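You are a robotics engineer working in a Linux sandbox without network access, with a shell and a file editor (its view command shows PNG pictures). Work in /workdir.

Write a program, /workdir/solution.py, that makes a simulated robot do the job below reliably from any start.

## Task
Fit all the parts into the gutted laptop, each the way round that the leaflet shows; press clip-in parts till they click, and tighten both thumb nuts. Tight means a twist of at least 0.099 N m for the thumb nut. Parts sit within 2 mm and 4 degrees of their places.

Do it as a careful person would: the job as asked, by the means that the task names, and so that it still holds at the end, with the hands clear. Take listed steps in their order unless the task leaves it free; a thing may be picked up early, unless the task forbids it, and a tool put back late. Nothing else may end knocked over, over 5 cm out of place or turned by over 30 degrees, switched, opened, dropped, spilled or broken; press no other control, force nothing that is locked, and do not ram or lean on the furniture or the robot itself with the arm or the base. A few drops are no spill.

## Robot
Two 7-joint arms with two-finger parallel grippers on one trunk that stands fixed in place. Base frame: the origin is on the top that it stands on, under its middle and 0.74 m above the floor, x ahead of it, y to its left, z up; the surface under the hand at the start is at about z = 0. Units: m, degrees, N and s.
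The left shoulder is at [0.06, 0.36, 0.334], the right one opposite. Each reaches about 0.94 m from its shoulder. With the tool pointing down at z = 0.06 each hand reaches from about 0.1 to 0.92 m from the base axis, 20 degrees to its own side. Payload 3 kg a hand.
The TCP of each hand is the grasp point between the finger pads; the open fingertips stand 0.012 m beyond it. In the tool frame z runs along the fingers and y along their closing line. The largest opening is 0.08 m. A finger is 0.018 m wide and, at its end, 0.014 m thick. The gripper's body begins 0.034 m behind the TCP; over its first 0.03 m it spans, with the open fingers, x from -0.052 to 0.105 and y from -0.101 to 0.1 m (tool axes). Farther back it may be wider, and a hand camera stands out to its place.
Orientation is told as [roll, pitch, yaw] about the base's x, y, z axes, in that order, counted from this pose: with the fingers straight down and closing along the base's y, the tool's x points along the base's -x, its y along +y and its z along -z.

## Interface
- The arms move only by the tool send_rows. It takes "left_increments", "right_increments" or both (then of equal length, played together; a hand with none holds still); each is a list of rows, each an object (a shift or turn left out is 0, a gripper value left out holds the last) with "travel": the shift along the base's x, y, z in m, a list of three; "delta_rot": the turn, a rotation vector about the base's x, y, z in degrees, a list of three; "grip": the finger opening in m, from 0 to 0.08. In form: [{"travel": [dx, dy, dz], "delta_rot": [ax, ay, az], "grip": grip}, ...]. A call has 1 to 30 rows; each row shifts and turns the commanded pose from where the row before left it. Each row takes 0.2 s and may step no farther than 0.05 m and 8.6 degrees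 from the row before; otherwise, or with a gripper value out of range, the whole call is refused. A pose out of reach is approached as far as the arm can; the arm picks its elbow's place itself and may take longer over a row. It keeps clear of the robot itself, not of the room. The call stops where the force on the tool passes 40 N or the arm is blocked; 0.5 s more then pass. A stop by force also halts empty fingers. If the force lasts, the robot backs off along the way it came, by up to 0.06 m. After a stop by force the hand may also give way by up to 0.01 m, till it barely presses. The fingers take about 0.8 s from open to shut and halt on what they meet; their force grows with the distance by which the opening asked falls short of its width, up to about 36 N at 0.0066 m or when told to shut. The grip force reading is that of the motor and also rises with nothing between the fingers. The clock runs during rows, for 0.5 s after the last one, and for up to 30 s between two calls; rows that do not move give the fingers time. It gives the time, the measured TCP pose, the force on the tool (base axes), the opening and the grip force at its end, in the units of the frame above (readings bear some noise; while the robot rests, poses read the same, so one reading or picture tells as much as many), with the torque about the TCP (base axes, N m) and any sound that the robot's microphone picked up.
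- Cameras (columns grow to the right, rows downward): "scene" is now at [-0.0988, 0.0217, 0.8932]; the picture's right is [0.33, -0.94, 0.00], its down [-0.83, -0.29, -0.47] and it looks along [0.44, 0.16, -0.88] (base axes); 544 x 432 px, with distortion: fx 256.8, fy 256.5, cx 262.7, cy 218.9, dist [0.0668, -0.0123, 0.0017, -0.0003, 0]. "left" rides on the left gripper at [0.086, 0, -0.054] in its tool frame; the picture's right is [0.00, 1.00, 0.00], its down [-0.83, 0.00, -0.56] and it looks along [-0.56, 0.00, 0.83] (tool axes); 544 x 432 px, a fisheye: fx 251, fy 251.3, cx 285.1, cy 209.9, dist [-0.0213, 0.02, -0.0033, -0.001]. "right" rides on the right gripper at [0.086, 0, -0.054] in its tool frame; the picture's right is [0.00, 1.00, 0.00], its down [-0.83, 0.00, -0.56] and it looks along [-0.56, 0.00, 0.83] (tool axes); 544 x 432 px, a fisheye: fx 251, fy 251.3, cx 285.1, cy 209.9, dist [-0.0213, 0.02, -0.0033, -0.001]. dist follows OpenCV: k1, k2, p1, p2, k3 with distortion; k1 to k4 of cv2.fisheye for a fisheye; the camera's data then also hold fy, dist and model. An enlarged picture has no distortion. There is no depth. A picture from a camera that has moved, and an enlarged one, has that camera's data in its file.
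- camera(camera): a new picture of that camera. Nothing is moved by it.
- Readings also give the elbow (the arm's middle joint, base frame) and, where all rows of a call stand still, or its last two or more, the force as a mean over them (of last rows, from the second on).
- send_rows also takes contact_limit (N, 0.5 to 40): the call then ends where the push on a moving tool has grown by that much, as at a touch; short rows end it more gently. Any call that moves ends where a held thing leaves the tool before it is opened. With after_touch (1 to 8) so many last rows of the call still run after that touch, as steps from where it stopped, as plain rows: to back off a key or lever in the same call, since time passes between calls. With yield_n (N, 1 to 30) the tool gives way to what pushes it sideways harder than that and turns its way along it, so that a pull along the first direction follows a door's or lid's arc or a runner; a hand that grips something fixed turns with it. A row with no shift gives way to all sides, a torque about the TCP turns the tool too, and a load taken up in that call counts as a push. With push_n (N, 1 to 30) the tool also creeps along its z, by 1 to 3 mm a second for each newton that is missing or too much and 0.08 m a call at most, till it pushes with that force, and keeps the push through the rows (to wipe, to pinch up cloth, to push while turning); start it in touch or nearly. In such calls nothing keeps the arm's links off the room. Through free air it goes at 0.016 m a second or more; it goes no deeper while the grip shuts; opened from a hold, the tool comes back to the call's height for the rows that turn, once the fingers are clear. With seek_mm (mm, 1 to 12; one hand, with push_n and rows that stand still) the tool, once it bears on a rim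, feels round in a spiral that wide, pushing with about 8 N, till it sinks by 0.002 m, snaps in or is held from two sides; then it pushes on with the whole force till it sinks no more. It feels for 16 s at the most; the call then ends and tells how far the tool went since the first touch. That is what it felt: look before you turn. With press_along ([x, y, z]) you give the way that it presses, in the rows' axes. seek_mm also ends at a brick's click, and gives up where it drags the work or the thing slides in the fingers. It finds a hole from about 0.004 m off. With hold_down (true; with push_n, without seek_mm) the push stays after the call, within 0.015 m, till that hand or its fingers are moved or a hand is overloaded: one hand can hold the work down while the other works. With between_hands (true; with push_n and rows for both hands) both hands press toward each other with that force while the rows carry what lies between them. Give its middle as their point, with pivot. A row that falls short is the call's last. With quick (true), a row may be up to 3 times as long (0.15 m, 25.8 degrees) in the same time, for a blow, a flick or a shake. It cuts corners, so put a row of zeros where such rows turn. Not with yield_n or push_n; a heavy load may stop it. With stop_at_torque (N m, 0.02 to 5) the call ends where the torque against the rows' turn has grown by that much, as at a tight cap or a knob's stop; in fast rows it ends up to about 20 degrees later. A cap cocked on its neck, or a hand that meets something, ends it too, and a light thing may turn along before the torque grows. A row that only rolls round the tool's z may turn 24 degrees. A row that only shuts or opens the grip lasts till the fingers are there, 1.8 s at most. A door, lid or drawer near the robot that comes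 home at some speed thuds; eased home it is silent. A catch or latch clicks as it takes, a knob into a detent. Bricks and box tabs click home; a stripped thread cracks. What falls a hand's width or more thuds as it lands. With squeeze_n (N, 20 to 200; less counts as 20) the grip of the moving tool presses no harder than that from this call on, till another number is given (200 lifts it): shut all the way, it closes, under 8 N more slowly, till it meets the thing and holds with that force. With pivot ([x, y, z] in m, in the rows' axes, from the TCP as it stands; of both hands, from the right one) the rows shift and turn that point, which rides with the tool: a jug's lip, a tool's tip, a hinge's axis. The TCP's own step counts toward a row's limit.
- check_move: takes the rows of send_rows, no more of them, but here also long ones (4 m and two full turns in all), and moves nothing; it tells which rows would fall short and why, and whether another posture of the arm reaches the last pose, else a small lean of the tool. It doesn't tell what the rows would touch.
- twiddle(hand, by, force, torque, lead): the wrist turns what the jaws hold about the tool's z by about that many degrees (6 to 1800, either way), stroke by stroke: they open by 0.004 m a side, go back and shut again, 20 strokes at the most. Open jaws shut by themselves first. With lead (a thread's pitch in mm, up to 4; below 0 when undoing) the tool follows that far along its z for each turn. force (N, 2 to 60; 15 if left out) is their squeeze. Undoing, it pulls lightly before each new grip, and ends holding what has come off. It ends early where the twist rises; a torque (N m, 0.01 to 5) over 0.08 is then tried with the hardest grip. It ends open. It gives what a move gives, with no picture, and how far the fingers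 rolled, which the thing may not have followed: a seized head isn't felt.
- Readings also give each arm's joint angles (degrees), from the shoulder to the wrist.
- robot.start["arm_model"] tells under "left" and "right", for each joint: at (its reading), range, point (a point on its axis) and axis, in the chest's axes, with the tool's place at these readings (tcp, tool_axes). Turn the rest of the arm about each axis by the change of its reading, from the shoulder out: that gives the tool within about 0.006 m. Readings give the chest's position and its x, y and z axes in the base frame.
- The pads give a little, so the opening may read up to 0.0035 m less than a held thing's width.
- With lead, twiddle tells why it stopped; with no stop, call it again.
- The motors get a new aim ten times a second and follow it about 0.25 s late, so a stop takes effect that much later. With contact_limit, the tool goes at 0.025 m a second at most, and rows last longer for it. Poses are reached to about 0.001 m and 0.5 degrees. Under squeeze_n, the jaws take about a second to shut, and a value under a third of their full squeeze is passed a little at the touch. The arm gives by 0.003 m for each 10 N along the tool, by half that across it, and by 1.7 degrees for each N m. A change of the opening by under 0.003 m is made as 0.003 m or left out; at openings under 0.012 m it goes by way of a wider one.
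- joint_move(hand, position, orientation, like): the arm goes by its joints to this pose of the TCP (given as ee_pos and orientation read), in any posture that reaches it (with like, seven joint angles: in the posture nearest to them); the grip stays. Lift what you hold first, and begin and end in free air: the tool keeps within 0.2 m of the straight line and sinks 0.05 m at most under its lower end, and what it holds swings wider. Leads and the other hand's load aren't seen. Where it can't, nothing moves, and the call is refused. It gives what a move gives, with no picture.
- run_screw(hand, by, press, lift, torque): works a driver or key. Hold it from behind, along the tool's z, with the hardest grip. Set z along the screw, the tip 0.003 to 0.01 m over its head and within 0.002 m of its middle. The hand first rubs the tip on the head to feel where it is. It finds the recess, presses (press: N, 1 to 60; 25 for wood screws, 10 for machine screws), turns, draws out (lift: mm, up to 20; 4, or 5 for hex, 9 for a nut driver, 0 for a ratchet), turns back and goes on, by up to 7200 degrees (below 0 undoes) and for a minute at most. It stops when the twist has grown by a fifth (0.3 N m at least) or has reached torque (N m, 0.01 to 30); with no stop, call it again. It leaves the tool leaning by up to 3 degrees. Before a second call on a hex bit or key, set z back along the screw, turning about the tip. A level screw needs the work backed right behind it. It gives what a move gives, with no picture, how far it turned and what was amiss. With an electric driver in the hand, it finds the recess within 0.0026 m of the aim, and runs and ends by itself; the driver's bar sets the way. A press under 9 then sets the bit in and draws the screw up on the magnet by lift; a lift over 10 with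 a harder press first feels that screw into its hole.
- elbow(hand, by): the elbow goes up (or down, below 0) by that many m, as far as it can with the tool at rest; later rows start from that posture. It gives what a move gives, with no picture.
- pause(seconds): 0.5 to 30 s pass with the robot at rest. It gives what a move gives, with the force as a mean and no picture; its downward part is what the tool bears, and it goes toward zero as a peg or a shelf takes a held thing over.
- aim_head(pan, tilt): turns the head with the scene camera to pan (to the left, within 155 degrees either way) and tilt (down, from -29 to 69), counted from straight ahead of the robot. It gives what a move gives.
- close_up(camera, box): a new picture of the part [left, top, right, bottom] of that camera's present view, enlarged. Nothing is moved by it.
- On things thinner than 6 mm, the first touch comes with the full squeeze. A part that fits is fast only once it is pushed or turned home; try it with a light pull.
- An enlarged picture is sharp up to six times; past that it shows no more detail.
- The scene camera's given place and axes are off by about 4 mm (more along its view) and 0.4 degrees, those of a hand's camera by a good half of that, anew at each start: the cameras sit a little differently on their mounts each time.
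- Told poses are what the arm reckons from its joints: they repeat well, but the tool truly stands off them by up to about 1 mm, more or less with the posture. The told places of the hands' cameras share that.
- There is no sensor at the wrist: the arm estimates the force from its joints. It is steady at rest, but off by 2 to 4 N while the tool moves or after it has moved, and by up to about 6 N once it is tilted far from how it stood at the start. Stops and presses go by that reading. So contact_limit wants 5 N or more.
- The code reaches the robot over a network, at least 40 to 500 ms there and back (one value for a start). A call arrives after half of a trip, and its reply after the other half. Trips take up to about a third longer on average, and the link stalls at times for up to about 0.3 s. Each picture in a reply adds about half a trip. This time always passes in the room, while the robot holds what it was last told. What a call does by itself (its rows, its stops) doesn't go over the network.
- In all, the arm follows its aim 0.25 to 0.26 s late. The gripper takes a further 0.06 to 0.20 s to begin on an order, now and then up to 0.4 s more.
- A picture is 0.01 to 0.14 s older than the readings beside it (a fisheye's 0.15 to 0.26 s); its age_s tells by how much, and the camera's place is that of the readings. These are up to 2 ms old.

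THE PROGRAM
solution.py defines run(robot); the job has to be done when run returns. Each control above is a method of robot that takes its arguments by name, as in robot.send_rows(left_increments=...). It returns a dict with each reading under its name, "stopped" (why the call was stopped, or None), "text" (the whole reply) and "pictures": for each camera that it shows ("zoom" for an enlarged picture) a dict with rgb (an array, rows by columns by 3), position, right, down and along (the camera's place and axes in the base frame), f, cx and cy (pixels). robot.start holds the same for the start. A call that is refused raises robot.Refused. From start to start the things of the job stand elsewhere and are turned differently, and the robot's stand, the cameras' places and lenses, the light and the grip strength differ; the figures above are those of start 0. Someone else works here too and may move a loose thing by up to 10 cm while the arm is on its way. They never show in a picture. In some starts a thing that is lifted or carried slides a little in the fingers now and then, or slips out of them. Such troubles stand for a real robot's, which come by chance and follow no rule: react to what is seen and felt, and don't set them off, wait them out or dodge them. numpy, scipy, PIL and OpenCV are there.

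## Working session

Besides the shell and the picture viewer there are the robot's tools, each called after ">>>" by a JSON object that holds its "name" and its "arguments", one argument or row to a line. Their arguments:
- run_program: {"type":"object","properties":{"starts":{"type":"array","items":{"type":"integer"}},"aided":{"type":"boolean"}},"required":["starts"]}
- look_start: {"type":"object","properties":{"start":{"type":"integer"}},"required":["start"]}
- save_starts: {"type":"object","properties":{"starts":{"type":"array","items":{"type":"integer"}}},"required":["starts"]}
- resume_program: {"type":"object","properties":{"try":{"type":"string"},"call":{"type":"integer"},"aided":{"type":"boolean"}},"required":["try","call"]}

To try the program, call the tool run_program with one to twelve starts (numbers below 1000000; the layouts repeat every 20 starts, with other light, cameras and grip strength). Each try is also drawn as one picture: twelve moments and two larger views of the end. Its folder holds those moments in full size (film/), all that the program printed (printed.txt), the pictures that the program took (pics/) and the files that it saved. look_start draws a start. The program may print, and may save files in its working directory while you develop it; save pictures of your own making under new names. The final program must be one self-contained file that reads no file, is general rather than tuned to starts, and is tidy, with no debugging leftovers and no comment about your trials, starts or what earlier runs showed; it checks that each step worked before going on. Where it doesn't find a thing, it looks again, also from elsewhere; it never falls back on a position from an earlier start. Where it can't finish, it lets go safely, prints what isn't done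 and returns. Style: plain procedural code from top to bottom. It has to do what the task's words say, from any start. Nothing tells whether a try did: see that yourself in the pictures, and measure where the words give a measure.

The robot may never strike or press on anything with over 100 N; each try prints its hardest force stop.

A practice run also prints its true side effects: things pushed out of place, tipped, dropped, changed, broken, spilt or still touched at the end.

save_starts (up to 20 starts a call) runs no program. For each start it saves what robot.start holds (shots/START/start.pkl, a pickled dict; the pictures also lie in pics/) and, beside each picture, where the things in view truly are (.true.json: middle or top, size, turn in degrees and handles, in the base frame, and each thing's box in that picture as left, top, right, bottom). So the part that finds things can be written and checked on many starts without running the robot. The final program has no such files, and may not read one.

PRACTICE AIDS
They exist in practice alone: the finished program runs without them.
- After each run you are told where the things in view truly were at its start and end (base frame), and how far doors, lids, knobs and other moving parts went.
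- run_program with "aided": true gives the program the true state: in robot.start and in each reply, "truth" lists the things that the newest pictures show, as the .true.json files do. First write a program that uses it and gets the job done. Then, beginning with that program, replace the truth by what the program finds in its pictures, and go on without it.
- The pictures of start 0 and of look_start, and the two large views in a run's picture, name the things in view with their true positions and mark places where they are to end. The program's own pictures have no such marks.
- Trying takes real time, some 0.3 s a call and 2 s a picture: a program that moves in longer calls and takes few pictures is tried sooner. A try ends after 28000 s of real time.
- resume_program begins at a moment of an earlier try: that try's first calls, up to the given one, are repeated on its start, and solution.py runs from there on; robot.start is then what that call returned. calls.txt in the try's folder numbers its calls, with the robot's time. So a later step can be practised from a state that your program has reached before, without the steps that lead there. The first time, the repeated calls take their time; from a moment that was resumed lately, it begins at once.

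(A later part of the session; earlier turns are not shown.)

>>> {"name": "run_program", "arguments": {
  "starts": [236,215,217,219,220,222,223,225,90,228,232,234]
}}

```text
start 236: the program ran to its end; ended at 3113 s after 1813 calls; force stops 0; side effects: none; picture: runs/094_start236/film.png
truly, at the start (base frame, m): gutted laptop middle [0.281, 0.275, 0.009], turned -90.0 degrees; main board middle [0.137, 0.577, 0.015], turned 76.0 degrees; heat sink middle [0.376, 0.536, 0.009], turned -98.0 degrees; cooling fan middle [0.392, 0.67, 0.005], turned -107.0 degrees; port board middle [0.574, 0.107, 0.005], turned 119.0 degrees; laptop speaker middle [0.357, -0.143, 0.005], turned 106.0 degrees; laptop speaker middle [0.331, -0.246, 0.005], turned 89.0 degrees; processor middle [0.23, -0.036, 0.015], turned -91.0 degrees; ram module middle [0.225, 0.038, 0.016], turned -91.0 degrees; ram module middle [0.287, 0.036, 0.016], turned -91.0 degrees; solid state stick middle [0.287, -0.062, 0.016], turned -91.0 degrees; wifi card middle [0.228, -0.096, 0.016], turned -91.0 degrees; coin cell middle [0.281, -0.134, 0.016], turned -91.0 degrees; thumb nut middle [0.118, -0.117, 0.005], turned -22.0 degrees; thumb nut middle [0.389, 0.012, 0.005], turned -90.0 degrees; charging jack middle [0.373, -0.084, 0.006], turned 120.0 degrees
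truly, at the end (base frame, m): gutted laptop middle [0.319, 0.278, 0.009], turned -92.0 degrees; main board middle [0.352, 0.246, 0.022], turned -92.0 degrees; heat sink middle [0.379, 0.363, 0.019], turned -92.0 degrees; cooling fan middle [0.377, 0.399, 0.015], turned -92.0 degrees; port board middle [0.318, 0.416, 0.017], turned -91.0 degrees; laptop speaker middle [0.243, 0.133, 0.015], turned 88.0 degrees; laptop speaker middle [0.255, 0.429, 0.015], turned 88.0 degrees; processor middle [0.37, 0.313, 0.019], turned -92.0 degrees; ram module middle [0.326, 0.208, 0.02], turned -92.0 degrees; ram module middle [0.376, 0.207, 0.02], turned -92.0 degrees; solid state stick middle [0.314, 0.303, 0.02], turned -92.0 degrees; wifi card middle [0.376, 0.156, 0.02], turned -92.0 degrees; thumb nut middle [0.4, 0.312, 0.028], turned -106.0 degrees; charging jack middle [0.385, 0.118, 0.016], turned -92.0 degrees; hinge cover middle [0.422, 0.218, 0.015], turned 87.0 degrees; hinge cover middle [0.426, 0.331, 0.015], turned -92.0 degrees
Trouble: the left hand has no clear way to its aim.

start 215: the program ran to its end; ended at 3202 s after 1840 calls; force stops 1, the hardest at 40 N; side effects: none; picture: runs/094_start215/film.png
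truly, at the start (base frame, m): gutted laptop middle [0.282, 0.206, 0.009], turned -91.0 degrees; main board middle [0.275, 0.706, 0.015], turned 146.0 degrees; heat sink middle [0.331, 0.481, 0.009], turned -95.0 degrees; cooling fan middle [0.378, 0.695, 0.005], turned 7.0 degrees; port board middle [0.303, -0.131, 0.005], turned -106.0 degrees; laptop speaker middle [0.463, -0.188, 0.005], turned -49.0 degrees; laptop speaker middle [0.337, -0.037, 0.005], turned 159.0 degrees; processor middle [0.148, -0.118, 0.015], turned -92.0 degrees; ram module middle [0.144, -0.044, 0.016], turned -92.0 degrees; ram module middle [0.206, -0.045, 0.016], turned -92.0 degrees; solid state stick middle [0.205, -0.143, 0.016], turned -92.0 degrees; wifi card middle [0.146, -0.178, 0.016], turned -92.0 degrees; coin cell middle [0.199, -0.215, 0.016], turned -92.0 degrees; thumb nut middle [0.512, -0.096, 0.005], turned -5.0 degrees; charging jack middle [-0.062, 0.09, 0.006], turned 42.0 degrees; hinge cover middle [0.403, -0.151, 0.005], turned 105.0 degrees
truly, at the end (base frame, m): gutted laptop middle [0.283, 0.209, 0.009], turned -91.0 degrees; main board middle [0.316, 0.177, 0.022], turned -91.0 degrees; heat sink middle [0.343, 0.294, 0.019], turned -92.0 degrees; cooling fan middle [0.339, 0.33, 0.015], turned -91.0 degrees; port board middle [0.28, 0.346, 0.017], turned -91.0 degrees; laptop speaker middle [0.21, 0.062, 0.015], turned -91.0 degrees; laptop speaker middle [0.216, 0.358, 0.015], turned -91.0 degrees; ram module middle [0.291, 0.139, 0.02], turned -91.0 degrees; ram module middle [0.341, 0.138, 0.02], turned -91.0 degrees; solid state stick middle [0.277, 0.233, 0.02], turned -91.0 degrees; wifi card middle [0.343, 0.087, 0.02], turned -91.0 degrees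; thumb nut middle [0.303, 0.245, 0.028], turned 67.0 degrees; hinge cover middle [0.386, 0.15, 0.015], turned 89.0 degrees; hinge cover middle [0.389, 0.264, 0.015], turned -91.0 degrees; slim hard disk middle [0.211, 0.125, 0.014], turned -91.0 degrees; flat battery pack middle [0.213, 0.254, 0.015], turned -91.0 degrees

start 217: the program ran to its end; ended at 2735 s after 1763 calls; force stops 3, the hardest at 40 N; side effects: none; picture: runs/094_start217/film.png
truly, at the start (base frame, m): gutted laptop middle [0.325, 0.42, 0.009], turned -90.0 degrees; main board middle [0.207, 0.735, 0.018], turned -158.0 degrees; heat sink middle [0.438, 0.689, 0.009], turned -106.0 degrees; cooling fan middle [0.403, 0.876, 0.005], turned 6.0 degrees; port board middle [0.052, 0.166, 0.005], turned -114.0 degrees; laptop speaker middle [0.486, 0.099, 0.005], turned -89.0 degrees; laptop speaker middle [0.138, 0.267, 0.005], turned 4.0 degrees; processor middle [0.249, 0.088, 0.015], turned -90.0 degrees; ram module middle [0.243, 0.162, 0.016], turned -90.0 degrees; ram module middle [0.305, 0.162, 0.016], turned -90.0 degrees; solid state stick middle [0.307, 0.064, 0.016], turned -90.0 degrees; wifi card middle [0.249, 0.028, 0.016], turned -90.0 degrees; coin cell middle [0.303, -0.008, 0.016], turned -90.0 degrees; thumb nut middle [0.506, 0.046, 0.005], turned -42.0 degrees; thumb nut middle [0.539, 0.193, 0.005], turned -80.0 degrees; charging jack middle [0.467, 0.199, 0.006], turned -108.0 degrees
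truly, at the end (base frame, m): gutted laptop middle [0.367, 0.422, 0.009], turned -91.0 degrees; main board middle [0.401, 0.389, 0.022], turned -91.0 degrees; heat sink middle [0.426, 0.507, 0.019], turned -91.0 degrees; cooling fan middle [0.423, 0.544, 0.015], turned -91.0 degrees; port board middle [0.363, 0.559, 0.017], turned -90.0 degrees; laptop speaker middle [0.294, 0.275, 0.015], turned -91.0 degrees; laptop speaker middle [0.299, 0.571, 0.015], turned 89.0 degrees; processor middle [0.418, 0.457, 0.019], turned -91.0 degrees; ram module middle [0.376, 0.351, 0.02], turned -91.0 degrees; ram module middle [0.426, 0.35, 0.02], turned -91.0 degrees; solid state stick middle [0.362, 0.446, 0.02], turned -91.0 degrees; wifi card middle [0.427, 0.299, 0.02], turned -91.0 degrees; coin cell middle [0.377, 0.3, 0.02], turned -91.0 degrees; thumb nut middle [0.388, 0.457, 0.028], turned -59.0 degrees; thumb nut middle [0.448, 0.456, 0.028], turned -96.0 degrees; charging jack middle [0.436, 0.263, 0.016], turned -91.0 degrees
Trouble: the heat sink is not where it was.

start 219: the program ran to its end; ended at 2882 s after 1759 calls; force stops 2, the hardest at 40 N; side effects: none; picture: runs/094_start219/film.png
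truly, at the start (base frame, m): gutted laptop middle [0.317, 0.313, 0.009], turned -87.0 degrees; main board middle [0.369, 0.779, 0.016], turned -81.0 degrees; heat sink middle [0.41, 0.585, 0.009], turned -90.0 degrees; cooling fan middle [0.379, 0.709, 0.005], turned -85.0 degrees; port board middle [0.523, -0.006, 0.005], turned 98.0 degrees; laptop speaker middle [0.448, -0.124, 0.005], turned 98.0 degrees; laptop speaker middle [0.652, 0.039, 0.005], turned 109.0 degrees; processor middle [0.249, -0.012, 0.015], turned -90.0 degrees; ram module middle [0.243, 0.062, 0.016], turned -90.0 degrees; ram module middle [0.305, 0.062, 0.016], turned -90.0 degrees; solid state stick middle [0.307, -0.036, 0.016], turned -90.0 degrees; wifi card middle [0.249, -0.072, 0.016], turned -90.0 degrees; coin cell middle [0.303, -0.108, 0.016], turned -90.0 degrees; thumb nut middle [0.593, 0.147, 0.005], turned 99.0 degrees; thumb nut middle [0.48, 0.418, 0.005], turned 172.0 degrees; charging jack middle [0.46, -0.045, 0.006], turned -100.0 degrees
truly, at the end (base frame, m): gutted laptop middle [0.353, 0.314, 0.009], turned -88.0 degrees; main board middle [0.387, 0.283, 0.022], turned -88.0 degrees; heat sink middle [0.407, 0.402, 0.019], turned -88.0 degrees; cooling fan middle [0.403, 0.439, 0.015], turned -88.0 degrees; port board middle [0.342, 0.451, 0.017], turned -87.0 degrees; laptop speaker middle [0.278, 0.46, 0.015], turned -88.0 degrees; laptop speaker middle [0.287, 0.164, 0.015], turned 91.0 degrees; processor middle [0.401, 0.351, 0.019], turned -88.0 degrees; ram module middle [0.365, 0.244, 0.02], turned -88.0 degrees; ram module middle [0.414, 0.246, 0.02], turned -88.0 degrees; solid state stick middle [0.346, 0.338, 0.02], turned -88.0 degrees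; wifi card middle [0.418, 0.195, 0.02], turned -88.0 degrees; coin cell middle [0.368, 0.193, 0.02], turned -87.0 degrees; thumb nut middle [0.371, 0.35, 0.028], turned 86.0 degrees; thumb nut middle [0.431, 0.352, 0.028], turned 169.0 degrees; charging jack middle [0.429, 0.158, 0.016], turned -88.0 degrees
Trouble: the thumb nut is not where it was.
Trouble: the fingers met something on their way to the battery.
Trouble: the right arm was stopped: stopped (right hand): the held thing left the tool; the commanded pose is now the measured one.

start 220: the program ran to its end; ended at 2713 s after 1650 calls; force stops 1, the hardest at 40 N; side effects: none; picture: runs/094_start220/film.png
truly, at the start (base frame, m): gutted laptop middle [0.338, 0.308, 0.009], turned -85.0 degrees; main board middle [0.189, 0.72, 0.018], turned 116.0 degrees; heat sink middle [0.376, 0.605, 0.009], turned -77.0 degrees; cooling fan middle [0.371, 0.789, 0.005], turned -166.0 degrees; port board middle [0.431, -0.2, 0.005], turned 54.0 degrees; laptop speaker middle [0.427, -0.115, 0.005], turned -104.0 degrees; laptop speaker middle [0.459, -0.012, 0.005], turned -17.0 degrees; processor middle [0.27, -0.03, 0.015], turned -93.0 degrees; ram module middle [0.267, 0.044, 0.016], turned -93.0 degrees; ram module middle [0.329, 0.041, 0.016], turned -93.0 degrees; solid state stick middle [0.327, -0.057, 0.016], turned -93.0 degrees; wifi card middle [0.267, -0.09, 0.016], turned -93.0 degrees; coin cell middle [0.319, -0.129, 0.016], turned -93.0 degrees; thumb nut middle [0.195, -0.165, 0.005], turned 28.0 degrees; charging jack middle [0.451, 0.104, 0.006], turned 8.0 degrees; hinge cover middle [0.127, 0.151, 0.005], turned -150.0 degrees
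truly, at the end (base frame, m): gutted laptop middle [0.339, 0.309, 0.009], turned -85.0 degrees; main board middle [0.375, 0.28, 0.022], turned -85.0 degrees; heat sink middle [0.389, 0.399, 0.019], turned -85.0 degrees; cooling fan middle [0.383, 0.436, 0.015], turned -85.0 degrees; port board middle [0.322, 0.445, 0.017], turned -85.0 degrees; laptop speaker middle [0.257, 0.45, 0.015], turned 95.0 degrees; laptop speaker middle [0.281, 0.155, 0.015], turned -86.0 degrees; ram module middle [0.355, 0.24, 0.02], turned -85.0 degrees; ram module middle [0.404, 0.244, 0.02], turned -85.0 degrees; solid state stick middle [0.331, 0.333, 0.02], turned -85.0 degrees; wifi card middle [0.411, 0.194, 0.02], turned -85.0 degrees; coin cell middle [0.361, 0.19, 0.02], turned -90.0 degrees; charging jack middle [0.423, 0.157, 0.016], turned -85.0 degrees; hinge cover middle [0.448, 0.261, 0.015], turned 95.0 degrees; hinge cover middle [0.439, 0.374, 0.015], turned 95.0 degrees; slim hard disk middle [0.276, 0.219, 0.014], turned -85.0 degrees

start 222: the program ran to its end; ended at 2675 s after 1769 calls; force stops 0; side effects: none; picture: runs/094_start222/film.png
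truly, at the start (base frame, m): gutted laptop middle [0.315, 0.211, 0.009], turned -88.0 degrees; main board middle [0.353, 0.708, 0.017], turned 1.0 degrees; heat sink middle [0.418, 0.508, 0.009], turned -125.0 degrees; port board middle [0.65, -0.04, 0.005], turned 178.0 degrees; laptop speaker middle [0.658, -0.127, 0.005], turned 117.0 degrees; laptop speaker middle [0.503, 0.011, 0.005], turned 105.0 degrees; processor middle [0.247, -0.118, 0.015], turned -91.0 degrees; ram module middle [0.243, -0.044, 0.016], turned -91.0 degrees; ram module middle [0.305, -0.046, 0.016], turned -91.0 degrees; solid state stick middle [0.305, -0.144, 0.016], turned -91.0 degrees; wifi card middle [0.246, -0.178, 0.016], turned -91.0 degrees; coin cell middle [0.299, -0.216, 0.016], turned -91.0 degrees; thumb nut middle [0.513, 0.163, 0.005], turned -116.0 degrees; charging jack middle [0.18, -0.006, 0.006], turned 133.0 degrees; hinge cover middle [0.407, -0.112, 0.005], turned 74.0 degrees; hinge cover middle [0.392, -0.023, 0.005], turned 111.0 degrees
truly, at the end (base frame, m): gutted laptop middle [0.356, 0.216, 0.009], turned -90.0 degrees; main board middle [0.39, 0.184, 0.022], turned -90.0 degrees; heat sink middle [0.413, 0.303, 0.019], turned -90.0 degrees; cooling fan middle [0.409, 0.339, 0.015], turned -90.0 degrees; port board middle [0.349, 0.353, 0.017], turned -88.0 degrees; laptop speaker middle [0.287, 0.067, 0.015], turned -89.0 degrees; laptop speaker middle [0.285, 0.363, 0.015], turned 90.0 degrees; ram module middle [0.366, 0.146, 0.02], turned -90.0 degrees; ram module middle [0.416, 0.146, 0.02], turned -90.0 degrees; solid state stick middle [0.349, 0.24, 0.02], turned -90.0 degrees; wifi card middle [0.419, 0.095, 0.02], turned -90.0 degrees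; coin cell middle [0.369, 0.095, 0.02], turned -90.0 degrees; thumb nut middle [0.375, 0.252, 0.028], turned 15.0 degrees; hinge cover middle [0.461, 0.16, 0.015], turned 90.0 degrees; hinge cover middle [0.461, 0.274, 0.015], turned 90.0 degrees; slim hard disk middle [0.287, 0.131, 0.014], turned -90.0 degrees

start 223: the program ran to its end; ended at 2750 s after 1787 calls; force stops 1, the hardest at 40 N; side effects: none; picture: runs/094_start223/film.png
truly, at the start (base frame, m): gutted laptop middle [0.313, 0.307, 0.009], turned -84.0 degrees; main board middle [0.37, 0.798, 0.015], turned -62.0 degrees; heat sink middle [0.399, 0.591, 0.009], turned -76.0 degrees; cooling fan middle [0.395, 0.715, 0.005], turned -86.0 degrees; port board middle [0.19, -0.179, 0.005], turned -180.0 degrees; laptop speaker middle [0.672, 0.173, 0.005], turned 44.0 degrees; laptop speaker middle [0.474, -0.061, 0.005], turned -111.0 degrees; processor middle [0.252, -0.027, 0.015], turned -89.0 degrees; ram module middle [0.244, 0.047, 0.016], turned -89.0 degrees; ram module middle [0.306, 0.048, 0.016], turned -89.0 degrees; solid state stick middle [0.31, -0.05, 0.016], turned -89.0 degrees; wifi card middle [0.253, -0.087, 0.016], turned -89.0 degrees; coin cell middle [0.307, -0.122, 0.016], turned -89.0 degrees; thumb nut middle [0.564, 0.029, 0.005], turned 115.0 degrees; thumb nut middle [0.391, -0.169, 0.005], turned 146.0 degrees; charging jack middle [0.525, 0.044, 0.006], turned -143.0 degrees
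truly, at the end (base frame, m): gutted laptop middle [0.353, 0.31, 0.009], turned -86.0 degrees; main board middle [0.389, 0.281, 0.022], turned -86.0 degrees; heat sink middle [0.403, 0.401, 0.019], turned -86.0 degrees; cooling fan middle [0.397, 0.437, 0.015], turned -86.0 degrees; port board middle [0.336, 0.447, 0.017], turned -84.0 degrees; laptop speaker middle [0.294, 0.157, 0.015], turned -86.0 degrees; laptop speaker middle [0.271, 0.453, 0.015], turned 94.0 degrees; processor middle [0.399, 0.35, 0.019], turned -85.0 degrees; ram module middle [0.368, 0.241, 0.02], turned -86.0 degrees; ram module middle [0.418, 0.245, 0.02], turned -86.0 degrees; solid state stick middle [0.344, 0.334, 0.02], turned -85.0 degrees; wifi card middle [0.424, 0.194, 0.02], turned -86.0 degrees; coin cell middle [0.374, 0.19, 0.02], turned -86.0 degrees; thumb nut middle [0.369, 0.348, 0.028], turned -172.0 degrees; thumb nut middle [0.429, 0.352, 0.028], turned -135.0 degrees; charging jack middle [0.437, 0.158, 0.016], turned -85.0 degrees
Trouble: the hinge cover does not go home.
Trouble: the hinge cover does not go home.

start 225: the program ran to its end; ended at 3411 s after 1877 calls; force stops 1, the hardest at 40 N; side effects: none; picture: runs/094_start225/film.png
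truly, at the start (base frame, m): gutted laptop middle [0.359, 0.303, 0.009], turned -89.0 degrees; main board middle [0.269, 0.786, 0.009], turned -8.0 degrees; heat sink middle [0.412, 0.62, 0.009], turned -107.0 degrees; cooling fan middle [0.449, 0.77, 0.005], turned 24.0 degrees; port board middle [0.503, -0.081, 0.005], turned 82.0 degrees; laptop speaker middle [0.569, 0.282, 0.005], turned -109.0 degrees; laptop speaker middle [0.459, -0.183, 0.005], turned 147.0 degrees; processor middle [0.251, -0.015, 0.015], turned -94.0 degrees; ram module middle [0.25, 0.06, 0.016], turned -94.0 degrees; ram module middle [0.312, 0.056, 0.016], turned -94.0 degrees; solid state stick middle [0.308, -0.042, 0.016], turned -94.0 degrees; wifi card middle [0.248, -0.075, 0.016], turned -94.0 degrees; coin cell middle [0.299, -0.114, 0.016], turned -94.0 degrees; thumb nut middle [0.171, 0.015, 0.005], turned -130.0 degrees; thumb nut middle [0.103, 0.054, 0.005], turned 43.0 degrees; charging jack middle [0.273, -0.175, 0.006], turned 55.0 degrees
truly, at the end (base frame, m): gutted laptop middle [0.337, 0.31, 0.009], turned -91.0 degrees; main board middle [0.37, 0.277, 0.022], turned -91.0 degrees; heat sink middle [0.397, 0.395, 0.019], turned -92.0 degrees; cooling fan middle [0.394, 0.432, 0.015], turned -91.0 degrees; port board middle [0.334, 0.447, 0.017], turned -90.0 degrees; laptop speaker middle [0.264, 0.163, 0.015], turned -91.0 degrees; laptop speaker middle [0.27, 0.46, 0.015], turned 89.0 degrees; processor middle [0.388, 0.345, 0.019], turned -91.0 degrees; ram module middle [0.345, 0.24, 0.02], turned -91.0 degrees; ram module middle [0.395, 0.239, 0.02], turned -91.0 degrees; solid state stick middle [0.331, 0.334, 0.02], turned -91.0 degrees; wifi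 card middle [0.396, 0.188, 0.02], turned -91.0 degrees; coin cell middle [0.346, 0.189, 0.02], turned -97.0 degrees; thumb nut middle [0.358, 0.346, 0.028], turned -149.0 degrees; charging jack middle [0.406, 0.151, 0.016], turned -91.0 degrees; hinge cover middle [0.441, 0.251, 0.015], turned -91.0 degrees
Trouble: the right camera does not see the laptop where it was.
Trouble: the hinge cover does not go home.

start 90: the program ran to its end; ended at 2758 s after 1885 calls; force stops 0; side effects: none; picture: runs/094_start90/film.png
truly, at the start (base frame, m): gutted laptop middle [0.289, 0.047, 0.009], turned -90.0 degrees; main board middle [0.291, 0.545, 0.016], turned -40.0 degrees; heat sink middle [0.351, 0.315, 0.009], turned -81.0 degrees; cooling fan middle [0.345, 0.482, 0.005], turned -81.0 degrees; port board middle [0.453, -0.299, 0.005], turned 17.0 degrees; laptop speaker middle [0.353, -0.449, 0.005], turned -113.0 degrees; laptop speaker middle [0.45, -0.199, 0.005], turned 46.0 degrees; processor middle [0.204, -0.274, 0.015], turned -88.0 degrees; ram module middle [0.195, -0.2, 0.016], turned -88.0 degrees; ram module middle [0.257, -0.198, 0.016], turned -88.0 degrees; solid state stick middle [0.263, -0.295, 0.016], turned -88.0 degrees; wifi card middle [0.207, -0.334, 0.016], turned -88.0 degrees; coin cell middle [0.262, -0.368, 0.016], turned -88.0 degrees; charging jack middle [0.134, -0.081, 0.006], turned -49.0 degrees; hinge cover middle [0.074, -0.219, 0.005], turned -47.0 degrees; hinge cover middle [0.015, -0.093, 0.005], turned -140.0 degrees
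truly, at the end (base frame, m): gutted laptop middle [0.289, 0.048, 0.009], turned -90.0 degrees; main board middle [0.323, 0.016, 0.022], turned -90.0 degrees; heat sink middle [0.345, 0.134, 0.019], turned -90.0 degrees; cooling fan middle [0.342, 0.17, 0.015], turned -90.0 degrees; port board middle [0.282, 0.185, 0.017], turned -90.0 degrees; laptop speaker middle [0.218, 0.195, 0.015], turned -90.0 degrees; laptop speaker middle [0.219, -0.1, 0.015], turned 90.0 degrees; ram module middle [0.299, -0.022, 0.02], turned -90.0 degrees; ram module middle [0.349, -0.022, 0.02], turned -90.0 degrees; solid state stick middle [0.283, 0.072, 0.02], turned -90.0 degrees; wifi card middle [0.351, -0.073, 0.02], turned -90.0 degrees; coin cell middle [0.301, -0.073, 0.02], turned -31.0 degrees; hinge cover middle [0.394, 0.105, 0.015], turned -90.0 degrees; hinge cover middle [0.394, -0.009, 0.015], turned -90.0 degrees; slim hard disk middle [0.219, -0.038, 0.014], turned -90.0 degrees; flat battery pack middle [0.219, 0.091, 0.015], turned -90.0 degrees
Trouble: the coin cell has slid too far in the fingers.

start 228: the program ran to its end; ended at 2717 s after 1692 calls; force stops 0; side effects: none; picture: runs/094_start228/film.png
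truly, at the start (base frame, m): gutted laptop middle [0.295, 0.212, 0.009], turned -89.0 degrees; main board middle [0.306, 0.665, 0.016], turned -155.0 degrees; heat sink middle [0.372, 0.48, 0.009], turned -80.0 degrees; cooling fan middle [0.363, 0.619, 0.005], turned -75.0 degrees; port board middle [0.448, -0.157, 0.005], turned 58.0 degrees; laptop speaker middle [0.474, -0.061, 0.005], turned 118.0 degrees; laptop speaker middle [0.111, 0.123, 0.005], turned 19.0 degrees; processor middle [0.207, -0.132, 0.015], turned -91.0 degrees; ram module middle [0.202, -0.058, 0.016], turned -91.0 degrees; ram module middle [0.264, -0.059, 0.016], turned -91.0 degrees; solid state stick middle [0.265, -0.157, 0.016], turned -91.0 degrees; wifi card middle [0.207, -0.192, 0.016], turned -91.0 degrees; coin cell middle [0.26, -0.229, 0.016], turned -91.0 degrees; thumb nut middle [0.559, 0.042, 0.005], turned 111.0 degrees; thumb nut middle [0.05, -0.225, 0.005], turned 12.0 degrees; charging jack middle [0.397, -0.039, 0.006], turned -176.0 degrees
truly, at the end (base frame, m): gutted laptop middle [0.334, 0.213, 0.009], turned -90.0 degrees; main board middle [0.367, 0.182, 0.022], turned -90.0 degrees; heat sink middle [0.392, 0.299, 0.019], turned -90.0 degrees; cooling fan middle [0.388, 0.336, 0.015], turned -90.0 degrees; port board middle [0.328, 0.351, 0.017], turned -89.0 degrees; laptop speaker middle [0.263, 0.065, 0.015], turned 90.0 degrees; laptop speaker middle [0.265, 0.361, 0.015], turned 90.0 degrees; processor middle [0.384, 0.249, 0.019], turned -90.0 degrees; ram module middle [0.343, 0.144, 0.02], turned -90.0 degrees; ram module middle [0.393, 0.143, 0.02], turned -90.0 degrees; solid state stick middle [0.328, 0.238, 0.02], turned -90.0 degrees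; wifi card middle [0.395, 0.092, 0.02], turned -90.0 degrees; coin cell middle [0.345, 0.093, 0.02], turned -90.0 degrees; thumb nut middle [0.354, 0.25, 0.028], turned -114.0 degrees; charging jack middle [0.405, 0.055, 0.016], turned -90.0 degrees; hinge cover middle [0.439, 0.156, 0.015], turned -90.0 degrees

start 232: the program ran to its end; ended at 2838 s after 1639 calls; force stops 1, the hardest at 40 N; side effects: none; picture: runs/094_start232/film.png
truly, at the start (base frame, m): gutted laptop middle [0.346, 0.073, 0.009], turned -92.0 degrees; main board middle [0.367, 0.551, 0.015], turned -81.0 degrees; heat sink middle [0.405, 0.342, 0.009], turned -90.0 degrees; cooling fan middle [0.407, 0.461, 0.005], turned -86.0 degrees; port board middle [0.376, -0.249, 0.005], turned -109.0 degrees; laptop speaker middle [0.631, -0.024, 0.005], turned 178.0 degrees; laptop speaker middle [0.517, -0.058, 0.005], turned 101.0 degrees; processor middle [0.244, -0.274, 0.015], turned -91.0 degrees; ram module middle [0.239, -0.2, 0.016], turned -91.0 degrees; ram module middle [0.301, -0.201, 0.016], turned -91.0 degrees; solid state stick middle [0.301, -0.299, 0.016], turned -91.0 degrees; wifi card middle [0.242, -0.334, 0.016], turned -91.0 degrees; coin cell middle [0.295, -0.371, 0.016], turned -91.0 degrees; thumb nut middle [0.516, 0.0, 0.005], turned -167.0 degrees; charging jack middle [0.178, -0.274, 0.006], turned -15.0 degrees; hinge cover middle [0.294, -0.444, 0.005], turned 147.0 degrees
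truly, at the end (base frame, m): gutted laptop middle [0.345, 0.072, 0.009], turned -92.0 degrees; main board middle [0.377, 0.04, 0.022], turned -92.0 degrees; heat sink middle [0.405, 0.157, 0.019], turned -92.0 degrees; cooling fan middle [0.402, 0.194, 0.015], turned -92.0 degrees; port board middle [0.343, 0.21, 0.017], turned -92.0 degrees; laptop speaker middle [0.27, -0.073, 0.015], turned -92.0 degrees; laptop speaker middle [0.28, 0.222, 0.015], turned 88.0 degrees; ram module middle [0.352, 0.003, 0.02], turned -92.0 degrees; ram module middle [0.402, 0.001, 0.02], turned -92.0 degrees; solid state stick middle [0.339, 0.097, 0.02], turned -92.0 degrees; wifi card middle [0.403, -0.05, 0.02], turned -91.0 degrees; coin cell middle [0.353, -0.049, 0.02], turned -93.0 degrees; thumb nut middle [0.426, 0.106, 0.028], turned 175.0 degrees; hinge cover middle [0.451, 0.126, 0.015], turned 88.0 degrees; hinge cover middle [0.448, 0.012, 0.015], turned -92.0 degrees; slim hard disk middle [0.272, -0.01, 0.014], turned -92.0 degrees

start 234: the program ran to its end; ended at 2947 s after 2023 calls; force stops 2, the hardest at 40 N; side effects: none; picture: runs/094_start234/film.png
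truly, at the start (base frame, m): gutted laptop middle [0.324, 0.324, 0.009], turned -89.0 degrees; main board middle [0.234, 0.754, 0.018], turned 76.0 degrees; heat sink middle [0.431, 0.594, 0.009], turned -105.0 degrees; cooling fan middle [0.427, 0.819, 0.005], turned 167.0 degrees; port board middle [0.407, -0.003, 0.005], turned -126.0 degrees; laptop speaker middle [0.512, -0.089, 0.005], turned -3.0 degrees; laptop speaker middle [0.427, 0.086, 0.005], turned 86.0 degrees; processor middle [0.249, -0.012, 0.015], turned -90.0 degrees; ram module middle [0.243, 0.062, 0.016], turned -90.0 degrees; ram module middle [0.305, 0.062, 0.016], turned -90.0 degrees; solid state stick middle [0.307, -0.036, 0.016], turned -90.0 degrees; wifi card middle [0.249, -0.072, 0.016], turned -90.0 degrees; coin cell middle [0.303, -0.108, 0.016], turned -90.0 degrees; thumb nut middle [0.554, 0.235, 0.005], turned -85.0 degrees; charging jack middle [0.691, 0.17, 0.006], turned -122.0 degrees; hinge cover middle [0.08, -0.087, 0.005], turned -159.0 degrees
truly, at the end (base frame, m): gutted laptop middle [0.362, 0.327, 0.009], turned -90.0 degrees; main board middle [0.396, 0.295, 0.022], turned -90.0 degrees; heat sink middle [0.419, 0.413, 0.019], turned -89.0 degrees; cooling fan middle [0.416, 0.449, 0.015], turned -90.0 degrees; port board middle [0.357, 0.464, 0.017], turned -89.0 degrees; laptop speaker middle [0.292, 0.475, 0.015], turned 90.0 degrees; laptop speaker middle [0.292, 0.179, 0.015], turned 90.0 degrees; processor middle [0.412, 0.363, 0.019], turned -90.0 degrees; ram module middle [0.372, 0.257, 0.02], turned -90.0 degrees; ram module middle [0.422, 0.257, 0.02], turned -90.0 degrees; solid state stick middle [0.356, 0.351, 0.02], turned -90.0 degrees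; wifi card middle [0.424, 0.206, 0.02], turned -90.0 degrees; coin cell middle [0.374, 0.206, 0.02], turned -90.0 degrees; thumb nut middle [0.382, 0.363, 0.028], turned -12.0 degrees; charging jack middle [0.434, 0.168, 0.016], turned -90.0 degrees; hinge cover middle [0.468, 0.383, 0.015], turned 90.0 degrees
Trouble: the left arm was stopped: stopped (left hand): the held thing left the tool; the commanded pose is now the measured one.
Trouble: the right hand was stopped: stopped in row 2 (right hand): the force on the tool passed its limit at 40 N (the readings are from after the stop); the commanded pose is now the measured one.
Trouble: the battery does not go home.
Trouble: the battery does not lie right in its place.
```

```bash
cd /workdir; cat dev/t_last.py; cat dev/t_ends.py; for d in runs/094_start*; do echo "== $d"; cat $d/printed.txt; done; ls runs/094_start234; python dev/t_last.py 094 1
```

```text
import sys,glob,os,cv2,numpy as np
runs=sorted(glob.glob('/workdir/runs/%s_start*'%sys.argv[1])); k=int(sys.argv[2])
W,H=400,330; o=np.zeros((H*3,W*4,3),np.uint8)
for i,r in enumerate(runs):
    fs=sorted(glob.glob(r+'/pics/*.png'),key=lambda f:int(os.path.basename(f).split('_')[0]))
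    im=cv2.imread(fs[-k]); s=min(W/im.shape[1],H/im.shape[0]); im=cv2.resize(im,None,fx=s,fy=s,interpolation=cv2.INTER_AREA)[:H,:W]
    cv2.putText(im,r[-3:]+' '+os.path.basename(fs[-k])[:-4],(4,16),0,0.55,(0,255,255),2)
    o[i//4*H:i//4*H+im.shape[0],i%4*W:i%4*W+im.shape[1]]=im
cv2.imwrite('/workdir/o.png',o)
import re, sys, numpy as np
SE={"main board":[(32,34)],"processor":[(-36,50)],"solid state stick":[(-24,-6)],"wifi card":[(121,62)],"ram module":[(70,60),(70,10)],"coin cell":[(121,12)],"cooling fan":[(-123,54)],"port board":[(-137,-6)],"heat sink":[(-36-50.4,50+8.2)],"thumb nut":[(-36,80),(-36,20)],"hinge cover":[(-57,105),(57,105)],"charging jack":[(158,72)],"slim hard disk":[(85,-70)],"flat battery pack":[(-44,-70)],"laptop speaker":[(-148,-70),(148,-70)]}
for line in open(sys.argv[1]):
    tag,rest=line.split(":",1)
    T=[(m[1].strip(),np.array(eval(m[2]))*1000,float(m[3])) for m in re.finditer(r"([a-z ]+?) middle (\[.*?\]), turned (-?[\d.]+)",rest)]
    lap=T[0]; best=None
    for d in np.linspace(-.5,.5,21):
      for ox in np.linspace(-.5,.5,5):
       for oy in np.linspace(-.5,.5,5):
        a=np.radians(lap[2]+d); R=np.array([[np.cos(a),-np.sin(a)],[np.sin(a),np.cos(a)]])
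        E=[min(np.linalg.norm(R.T@(p[:2]-lap[1][:2]-(ox,oy))-s) for s in SE[n]) for n,p,t in T[1:]]
        if best is None or sum(e*e for e in E)<best[0]: best=(sum(e*e for e in E),E)
    E=best[1]; i=int(np.argmax(E))
    A=[abs((t-lap[2]+90*k)%(180*k)-90*k) for n,p,t in T[1:] if n not in("coin cell","thumb nut") for k in [1 if n in("hinge cover","laptop speaker") else 2]]
    print(tag,"worst %.1f mm (%s), worst turn %.0f deg, slid"%(E[i],T[i+1][0],max(A)), "not listed:",sorted(n for n in SE if sum(t[0]==n for t in T)<len(SE[n])))
== runs/094_start215
== runs/094_start217
Trouble: the heat sink is not where it was.
== runs/094_start219
Trouble: the thumb nut is not where it was.
Trouble: the fingers met something on their way to the battery.
Trouble: the right arm was stopped: stopped (right hand): the held thing left the tool; the commanded pose is now the measured one.
== runs/094_start220
== runs/094_start222
== runs/094_start223
Trouble: the hinge cover does not go home.
Trouble: the hinge cover does not go home.
== runs/094_start225
Trouble: the right camera does not see the laptop where it was.
Trouble: the hinge cover does not go home.
== runs/094_start228
== runs/094_start232
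== runs/094_start234
Trouble: the left arm was stopped: stopped (left hand): the held thing left the tool; the commanded pose is now the measured one.
Trouble: the right hand was stopped: stopped in row 2 (right hand): the force on the tool passed its limit at 40 N (the readings are from after the stop); the commanded pose is now the measured one.
Trouble: the battery does not go home.
Trouble: the battery does not lie right in its place.
== runs/094_start236
Trouble: the left hand has no clear way to its aim.
== runs/094_start90
Trouble: the coin cell has slid too far in the fingers.
calls.txt
film
film.png
pics
printed.txt
solution.py
```

```bash
cd /workdir; cat > /tmp/e094.txt <<'EOF'
236: gutted laptop middle [0.319, 0.278, 0.009], turned -92.0 degrees; main board middle [0.352, 0.246, 0.022], turned -92.0 degrees; heat sink middle [0.379, 0.363, 0.019], turned -92.0 degrees; cooling fan middle [0.377, 0.399, 0.015], turned -92.0 degrees; port board middle [0.318, 0.416, 0.017], turned -91.0 degrees; laptop speaker middle [0.243, 0.133, 0.015], turned 88.0 degrees; laptop speaker middle [0.255, 0.429, 0.015], turned 88.0 degrees; processor middle [0.37, 0.313, 0.019], turned -92.0 degrees; ram module middle [0.326, 0.208, 0.02], turned -92.0 degrees; ram module middle [0.376, 0.207, 0.02], turned -92.0 degrees; solid state stick middle [0.314, 0.303, 0.02], turned -92.0 degrees; wifi card middle [0.376, 0.156, 0.02], turned -92.0 degrees; thumb nut middle [0.4, 0.312, 0.028], turned -106.0 degrees; charging jack middle [0.385, 0.118, 0.016], turned -92.0 degrees; hinge cover middle [0.422, 0.218, 0.015], turned 87.0 degrees; hinge cover middle [0.426, 0.331, 0.015], turned -92.0 degrees
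215: gutted laptop middle [0.283, 0.209, 0.009], turned -91.0 degrees; main board middle [0.316, 0.177, 0.022], turned -91.0 degrees; heat sink middle [0.343, 0.294, 0.019], turned -92.0 degrees; cooling fan middle [0.339, 0.33, 0.015], turned -91.0 degrees; port board middle [0.28, 0.346, 0.017], turned -91.0 degrees; laptop speaker middle [0.21, 0.062, 0.015], turned -91.0 degrees; laptop speaker middle [0.216, 0.358, 0.015], turned -91.0 degrees; ram module middle [0.291, 0.139, 0.02], turned -91.0 degrees; ram module middle [0.341, 0.138, 0.02], turned -91.0 degrees; solid state stick middle [0.277, 0.233, 0.02], turned -91.0 degrees; wifi card middle [0.343, 0.087, 0.02], turned -91.0 degrees; thumb nut middle [0.303, 0.245, 0.028], turned 67.0 degrees; hinge cover middle [0.386, 0.15, 0.015], turned 89.0 degrees; hinge cover middle [0.389, 0.264, 0.015], turned -91.0 degrees; slim hard disk middle [0.211, 0.125, 0.014], turned -91.0 degrees; flat battery pack middle [0.213, 0.254, 0.015], turned -91.0 degrees
217: gutted laptop middle [0.367, 0.422, 0.009], turned -91.0 degrees; main board middle [0.401, 0.389, 0.022], turned -91.0 degrees; heat sink middle [0.426, 0.507, 0.019], turned -91.0 degrees; cooling fan middle [0.423, 0.544, 0.015], turned -91.0 degrees; port board middle [0.363, 0.559, 0.017], turned -90.0 degrees; laptop speaker middle [0.294, 0.275, 0.015], turned -91.0 degrees; laptop speaker middle [0.299, 0.571, 0.015], turned 89.0 degrees; processor middle [0.418, 0.457, 0.019], turned -91.0 degrees; ram module middle [0.376, 0.351, 0.02], turned -91.0 degrees; ram module middle [0.426, 0.35, 0.02], turned -91.0 degrees; solid state stick middle [0.362, 0.446, 0.02], turned -91.0 degrees; wifi card middle [0.427, 0.299, 0.02], turned -91.0 degrees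; coin cell middle [0.377, 0.3, 0.02], turned -91.0 degrees; thumb nut middle [0.388, 0.457, 0.028], turned -59.0 degrees; thumb nut middle [0.448, 0.456, 0.028], turned -96.0 degrees; charging jack middle [0.436, 0.263, 0.016], turned -91.0 degrees
219: gutted laptop middle [0.353, 0.314, 0.009], turned -88.0 degrees; main board middle [0.387, 0.283, 0.022], turned -88.0 degrees; heat sink middle [0.407, 0.402, 0.019], turned -88.0 degrees; cooling fan middle [0.403, 0.439, 0.015], turned -88.0 degrees; port board middle [0.342, 0.451, 0.017], turned -87.0 degrees; laptop speaker middle [0.278, 0.46, 0.015], turned -88.0 degrees; laptop speaker middle [0.287, 0.164, 0.015], turned 91.0 degrees; processor middle [0.401, 0.351, 0.019], turned -88.0 degrees; ram module middle [0.365, 0.244, 0.02], turned -88.0 degrees; ram module middle [0.414, 0.246, 0.02], turned -88.0 degrees; solid state stick middle [0.346, 0.338, 0.02], turned -88.0 degrees; wifi card middle [0.418, 0.195, 0.02], turned -88.0 degrees; coin cell middle [0.368, 0.193, 0.02], turned -87.0 degrees; thumb nut middle [0.371, 0.35, 0.028], turned 86.0 degrees; thumb nut middle [0.431, 0.352, 0.028], turned 169.0 degrees; charging jack middle [0.429, 0.158, 0.016], turned -88.0 degrees
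220: gutted laptop middle [0.339, 0.309, 0.009], turned -85.0 degrees; main board middle [0.375, 0.28, 0.022], turned -85.0 degrees; heat sink middle [0.389, 0.399, 0.019], turned -85.0 degrees; cooling fan middle [0.383, 0.436, 0.015], turned -85.0 degrees; port board middle [0.322, 0.445, 0.017], turned -85.0 degrees; laptop speaker middle [0.257, 0.45, 0.015], turned 95.0 degrees; laptop speaker middle [0.281, 0.155, 0.015], turned -86.0 degrees; ram module middle [0.355, 0.24, 0.02], turned -85.0 degrees; ram module middle [0.404, 0.244, 0.02], turned -85.0 degrees; solid state stick middle [0.331, 0.333, 0.02], turned -85.0 degrees; wifi card middle [0.411, 0.194, 0.02], turned -85.0 degrees; coin cell middle [0.361, 0.19, 0.02], turned -90.0 degrees; charging jack middle [0.423, 0.157, 0.016], turned -85.0 degrees; hinge cover middle [0.448, 0.261, 0.015], turned 95.0 degrees; hinge cover middle [0.439, 0.374, 0.015], turned 95.0 degrees; slim hard disk middle [0.276, 0.219, 0.014], turned -85.0 degrees
222: gutted laptop middle [0.356, 0.216, 0.009], turned -90.0 degrees; main board middle [0.39, 0.184, 0.022], turned -90.0 degrees; heat sink middle [0.413, 0.303, 0.019], turned -90.0 degrees; cooling fan middle [0.409, 0.339, 0.015], turned -90.0 degrees; port board middle [0.349, 0.353, 0.017], turned -88.0 degrees; laptop speaker middle [0.287, 0.067, 0.015], turned -89.0 degrees; laptop speaker middle [0.285, 0.363, 0.015], turned 90.0 degrees; ram module middle [0.366, 0.146, 0.02], turned -90.0 degrees; ram module middle [0.416, 0.146, 0.02], turned -90.0 degrees; solid state stick middle [0.349, 0.24, 0.02], turned -90.0 degrees; wifi card middle [0.419, 0.095, 0.02], turned -90.0 degrees; coin cell middle [0.369, 0.095, 0.02], turned -90.0 degrees; thumb nut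 middle [0.375, 0.252, 0.028], turned 15.0 degrees; hinge cover middle [0.461, 0.16, 0.015], turned 90.0 degrees; hinge cover middle [0.461, 0.274, 0.015], turned 90.0 degrees; slim hard disk middle [0.287, 0.131, 0.014], turned -90.0 degrees
223: gutted laptop middle [0.353, 0.31, 0.009], turned -86.0 degrees; main board middle [0.389, 0.281, 0.022], turned -86.0 degrees; heat sink middle [0.403, 0.401, 0.019], turned -86.0 degrees; cooling fan middle [0.397, 0.437, 0.015], turned -86.0 degrees; port board middle [0.336, 0.447, 0.017], turned -84.0 degrees; laptop speaker middle [0.294, 0.157, 0.015], turned -86.0 degrees; laptop speaker middle [0.271, 0.453, 0.015], turned 94.0 degrees; processor middle [0.399, 0.35, 0.019], turned -85.0 degrees; ram module middle [0.368, 0.241, 0.02], turned -86.0 degrees; ram module middle [0.418, 0.245, 0.02], turned -86.0 degrees; solid state stick middle [0.344, 0.334, 0.02], turned -85.0 degrees; wifi card middle [0.424, 0.194, 0.02], turned -86.0 degrees; coin cell middle [0.374, 0.19, 0.02], turned -86.0 degrees; thumb nut middle [0.369, 0.348, 0.028], turned -172.0 degrees; thumb nut middle [0.429, 0.352, 0.028], turned -135.0 degrees; charging jack middle [0.437, 0.158, 0.016], turned -85.0 degrees
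225: gutted laptop middle [0.337, 0.31, 0.009], turned -91.0 degrees; main board middle [0.37, 0.277, 0.022], turned -91.0 degrees; heat sink middle [0.397, 0.395, 0.019], turned -92.0 degrees; cooling fan middle [0.394, 0.432, 0.015], turned -91.0 degrees; port board middle [0.334, 0.447, 0.017], turned -90.0 degrees; laptop speaker middle [0.264, 0.163, 0.015], turned -91.0 degrees; laptop speaker middle [0.27, 0.46, 0.015], turned 89.0 degrees; processor middle [0.388, 0.345, 0.019], turned -91.0 degrees; ram module middle [0.345, 0.24, 0.02], turned -91.0 degrees; ram module middle [0.395, 0.239, 0.02], turned -91.0 degrees; solid state stick middle [0.331, 0.334, 0.02], turned -91.0 degrees; wifi card middle [0.396, 0.188, 0.02], turned -91.0 degrees; coin cell middle [0.346, 0.189, 0.02], turned -97.0 degrees; thumb nut middle [0.358, 0.346, 0.028], turned -149.0 degrees; charging jack middle [0.406, 0.151, 0.016], turned -91.0 degrees; hinge cover middle [0.441, 0.251, 0.015], turned -91.0 degrees
90: gutted laptop middle [0.289, 0.048, 0.009], turned -90.0 degrees; main board middle [0.323, 0.016, 0.022], turned -90.0 degrees; heat sink middle [0.345, 0.134, 0.019], turned -90.0 degrees; cooling fan middle [0.342, 0.17, 0.015], turned -90.0 degrees; port board middle [0.282, 0.185, 0.017], turned -90.0 degrees; laptop speaker middle [0.218, 0.195, 0.015], turned -90.0 degrees; laptop speaker middle [0.219, -0.1, 0.015], turned 90.0 degrees; ram module middle [0.299, -0.022, 0.02], turned -90.0 degrees; ram module middle [0.349, -0.022, 0.02], turned -90.0 degrees; solid state stick middle [0.283, 0.072, 0.02], turned -90.0 degrees; wifi card middle [0.351, -0.073, 0.02], turned -90.0 degrees; coin cell middle [0.301, -0.073, 0.02], turned -31.0 degrees; hinge cover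 middle [0.394, 0.105, 0.015], turned -90.0 degrees; hinge cover middle [0.394, -0.009, 0.015], turned -90.0 degrees; slim hard disk middle [0.219, -0.038, 0.014], turned -90.0 degrees; flat battery pack middle [0.219, 0.091, 0.015], turned -90.0 degrees
228: gutted laptop middle [0.334, 0.213, 0.009], turned -90.0 degrees; main board middle [0.367, 0.182, 0.022], turned -90.0 degrees; heat sink middle [0.392, 0.299, 0.019], turned -90.0 degrees; cooling fan middle [0.388, 0.336, 0.015], turned -90.0 degrees; port board middle [0.328, 0.351, 0.017], turned -89.0 degrees; laptop speaker middle [0.263, 0.065, 0.015], turned 90.0 degrees; laptop speaker middle [0.265, 0.361, 0.015], turned 90.0 degrees; processor middle [0.384, 0.249, 0.019], turned -90.0 degrees; ram module middle [0.343, 0.144, 0.02], turned -90.0 degrees; ram module middle [0.393, 0.143, 0.02], turned -90.0 degrees; solid state stick middle [0.328, 0.238, 0.02], turned -90.0 degrees; wifi card middle [0.395, 0.092, 0.02], turned -90.0 degrees; coin cell middle [0.345, 0.093, 0.02], turned -90.0 degrees; thumb nut middle [0.354, 0.25, 0.028], turned -114.0 degrees; charging jack middle [0.405, 0.055, 0.016], turned -90.0 degrees; hinge cover middle [0.439, 0.156, 0.015], turned -90.0 degrees
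232: gutted laptop middle [0.345, 0.072, 0.009], turned -92.0 degrees; main board middle [0.377, 0.04, 0.022], turned -92.0 degrees; heat sink middle [0.405, 0.157, 0.019], turned -92.0 degrees; cooling fan middle [0.402, 0.194, 0.015], turned -92.0 degrees; port board middle [0.343, 0.21, 0.017], turned -92.0 degrees; laptop speaker middle [0.27, -0.073, 0.015], turned -92.0 degrees; laptop speaker middle [0.28, 0.222, 0.015], turned 88.0 degrees; ram module middle [0.352, 0.003, 0.02], turned -92.0 degrees; ram module middle [0.402, 0.001, 0.02], turned -92.0 degrees; solid state stick middle [0.339, 0.097, 0.02], turned -92.0 degrees; wifi card middle [0.403, -0.05, 0.02], turned -91.0 degrees; coin cell middle [0.353, -0.049, 0.02], turned -93.0 degrees; thumb nut middle [0.426, 0.106, 0.028], turned 175.0 degrees; hinge cover middle [0.451, 0.126, 0.015], turned 88.0 degrees; hinge cover middle [0.448, 0.012, 0.015], turned -92.0 degrees; slim hard disk middle [0.272, -0.01, 0.014], turned -92.0 degrees
234: gutted laptop middle [0.362, 0.327, 0.009], turned -90.0 degrees; main board middle [0.396, 0.295, 0.022], turned -90.0 degrees; heat sink middle [0.419, 0.413, 0.019], turned -89.0 degrees; cooling fan middle [0.416, 0.449, 0.015], turned -90.0 degrees; port board middle [0.357, 0.464, 0.017], turned -89.0 degrees; laptop speaker middle [0.292, 0.475, 0.015], turned 90.0 degrees; laptop speaker middle [0.292, 0.179, 0.015], turned 90.0 degrees; processor middle [0.412, 0.363, 0.019], turned -90.0 degrees; ram module middle [0.372, 0.257, 0.02], turned -90.0 degrees; ram module middle [0.422, 0.257, 0.02], turned -90.0 degrees; solid state stick middle [0.356, 0.351, 0.02], turned -90.0 degrees; wifi card middle [0.424, 0.206, 0.02], turned -90.0 degrees; coin cell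 middle [0.374, 0.206, 0.02], turned -90.0 degrees; thumb nut middle [0.382, 0.363, 0.028], turned -12.0 degrees; charging jack middle [0.434, 0.168, 0.016], turned -90.0 degrees; hinge cover middle [0.468, 0.383, 0.015], turned 90.0 degrees
EOF
python dev/t_ends.py /tmp/e094.txt
```

```text
236 worst 1.1 mm (heat sink), worst turn 1 deg, slid not listed: ['coin cell', 'flat battery pack', 'slim hard disk', 'thumb nut']
215 worst 0.9 mm (cooling fan), worst turn 1 deg, slid not listed: ['charging jack', 'coin cell', 'processor', 'thumb nut']
217 worst 0.8 mm (charging jack), worst turn 1 deg, slid not listed: ['flat battery pack', 'hinge cover', 'slim hard disk']
219 worst 1.1 mm (heat sink), worst turn 1 deg, slid not listed: ['flat battery pack', 'hinge cover', 'slim hard disk']
220 worst 1.1 mm (heat sink), worst turn 1 deg, slid not listed: ['flat battery pack', 'processor', 'thumb nut']
222 worst 0.8 mm (slim hard disk), worst turn 2 deg, slid not listed: ['charging jack', 'flat battery pack', 'processor', 'thumb nut']
223 worst 0.7 mm (heat sink), worst turn 2 deg, slid not listed: ['flat battery pack', 'hinge cover', 'slim hard disk']
225 worst 0.8 mm (laptop speaker), worst turn 1 deg, slid not listed: ['flat battery pack', 'hinge cover', 'slim hard disk', 'thumb nut']
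90 worst 1.6 mm (heat sink), worst turn 0 deg, slid not listed: ['charging jack', 'processor', 'thumb nut']
228 worst 1.0 mm (laptop speaker), worst turn 1 deg, slid not listed: ['flat battery pack', 'hinge cover', 'slim hard disk', 'thumb nut']
232 worst 1.0 mm (laptop speaker), worst turn 1 deg, slid not listed: ['charging jack', 'flat battery pack', 'processor', 'thumb nut']
234 worst 1.3 mm (heat sink), worst turn 1 deg, slid not listed: ['flat battery pack', 'hinge cover', 'slim hard disk', 'thumb nut']
```

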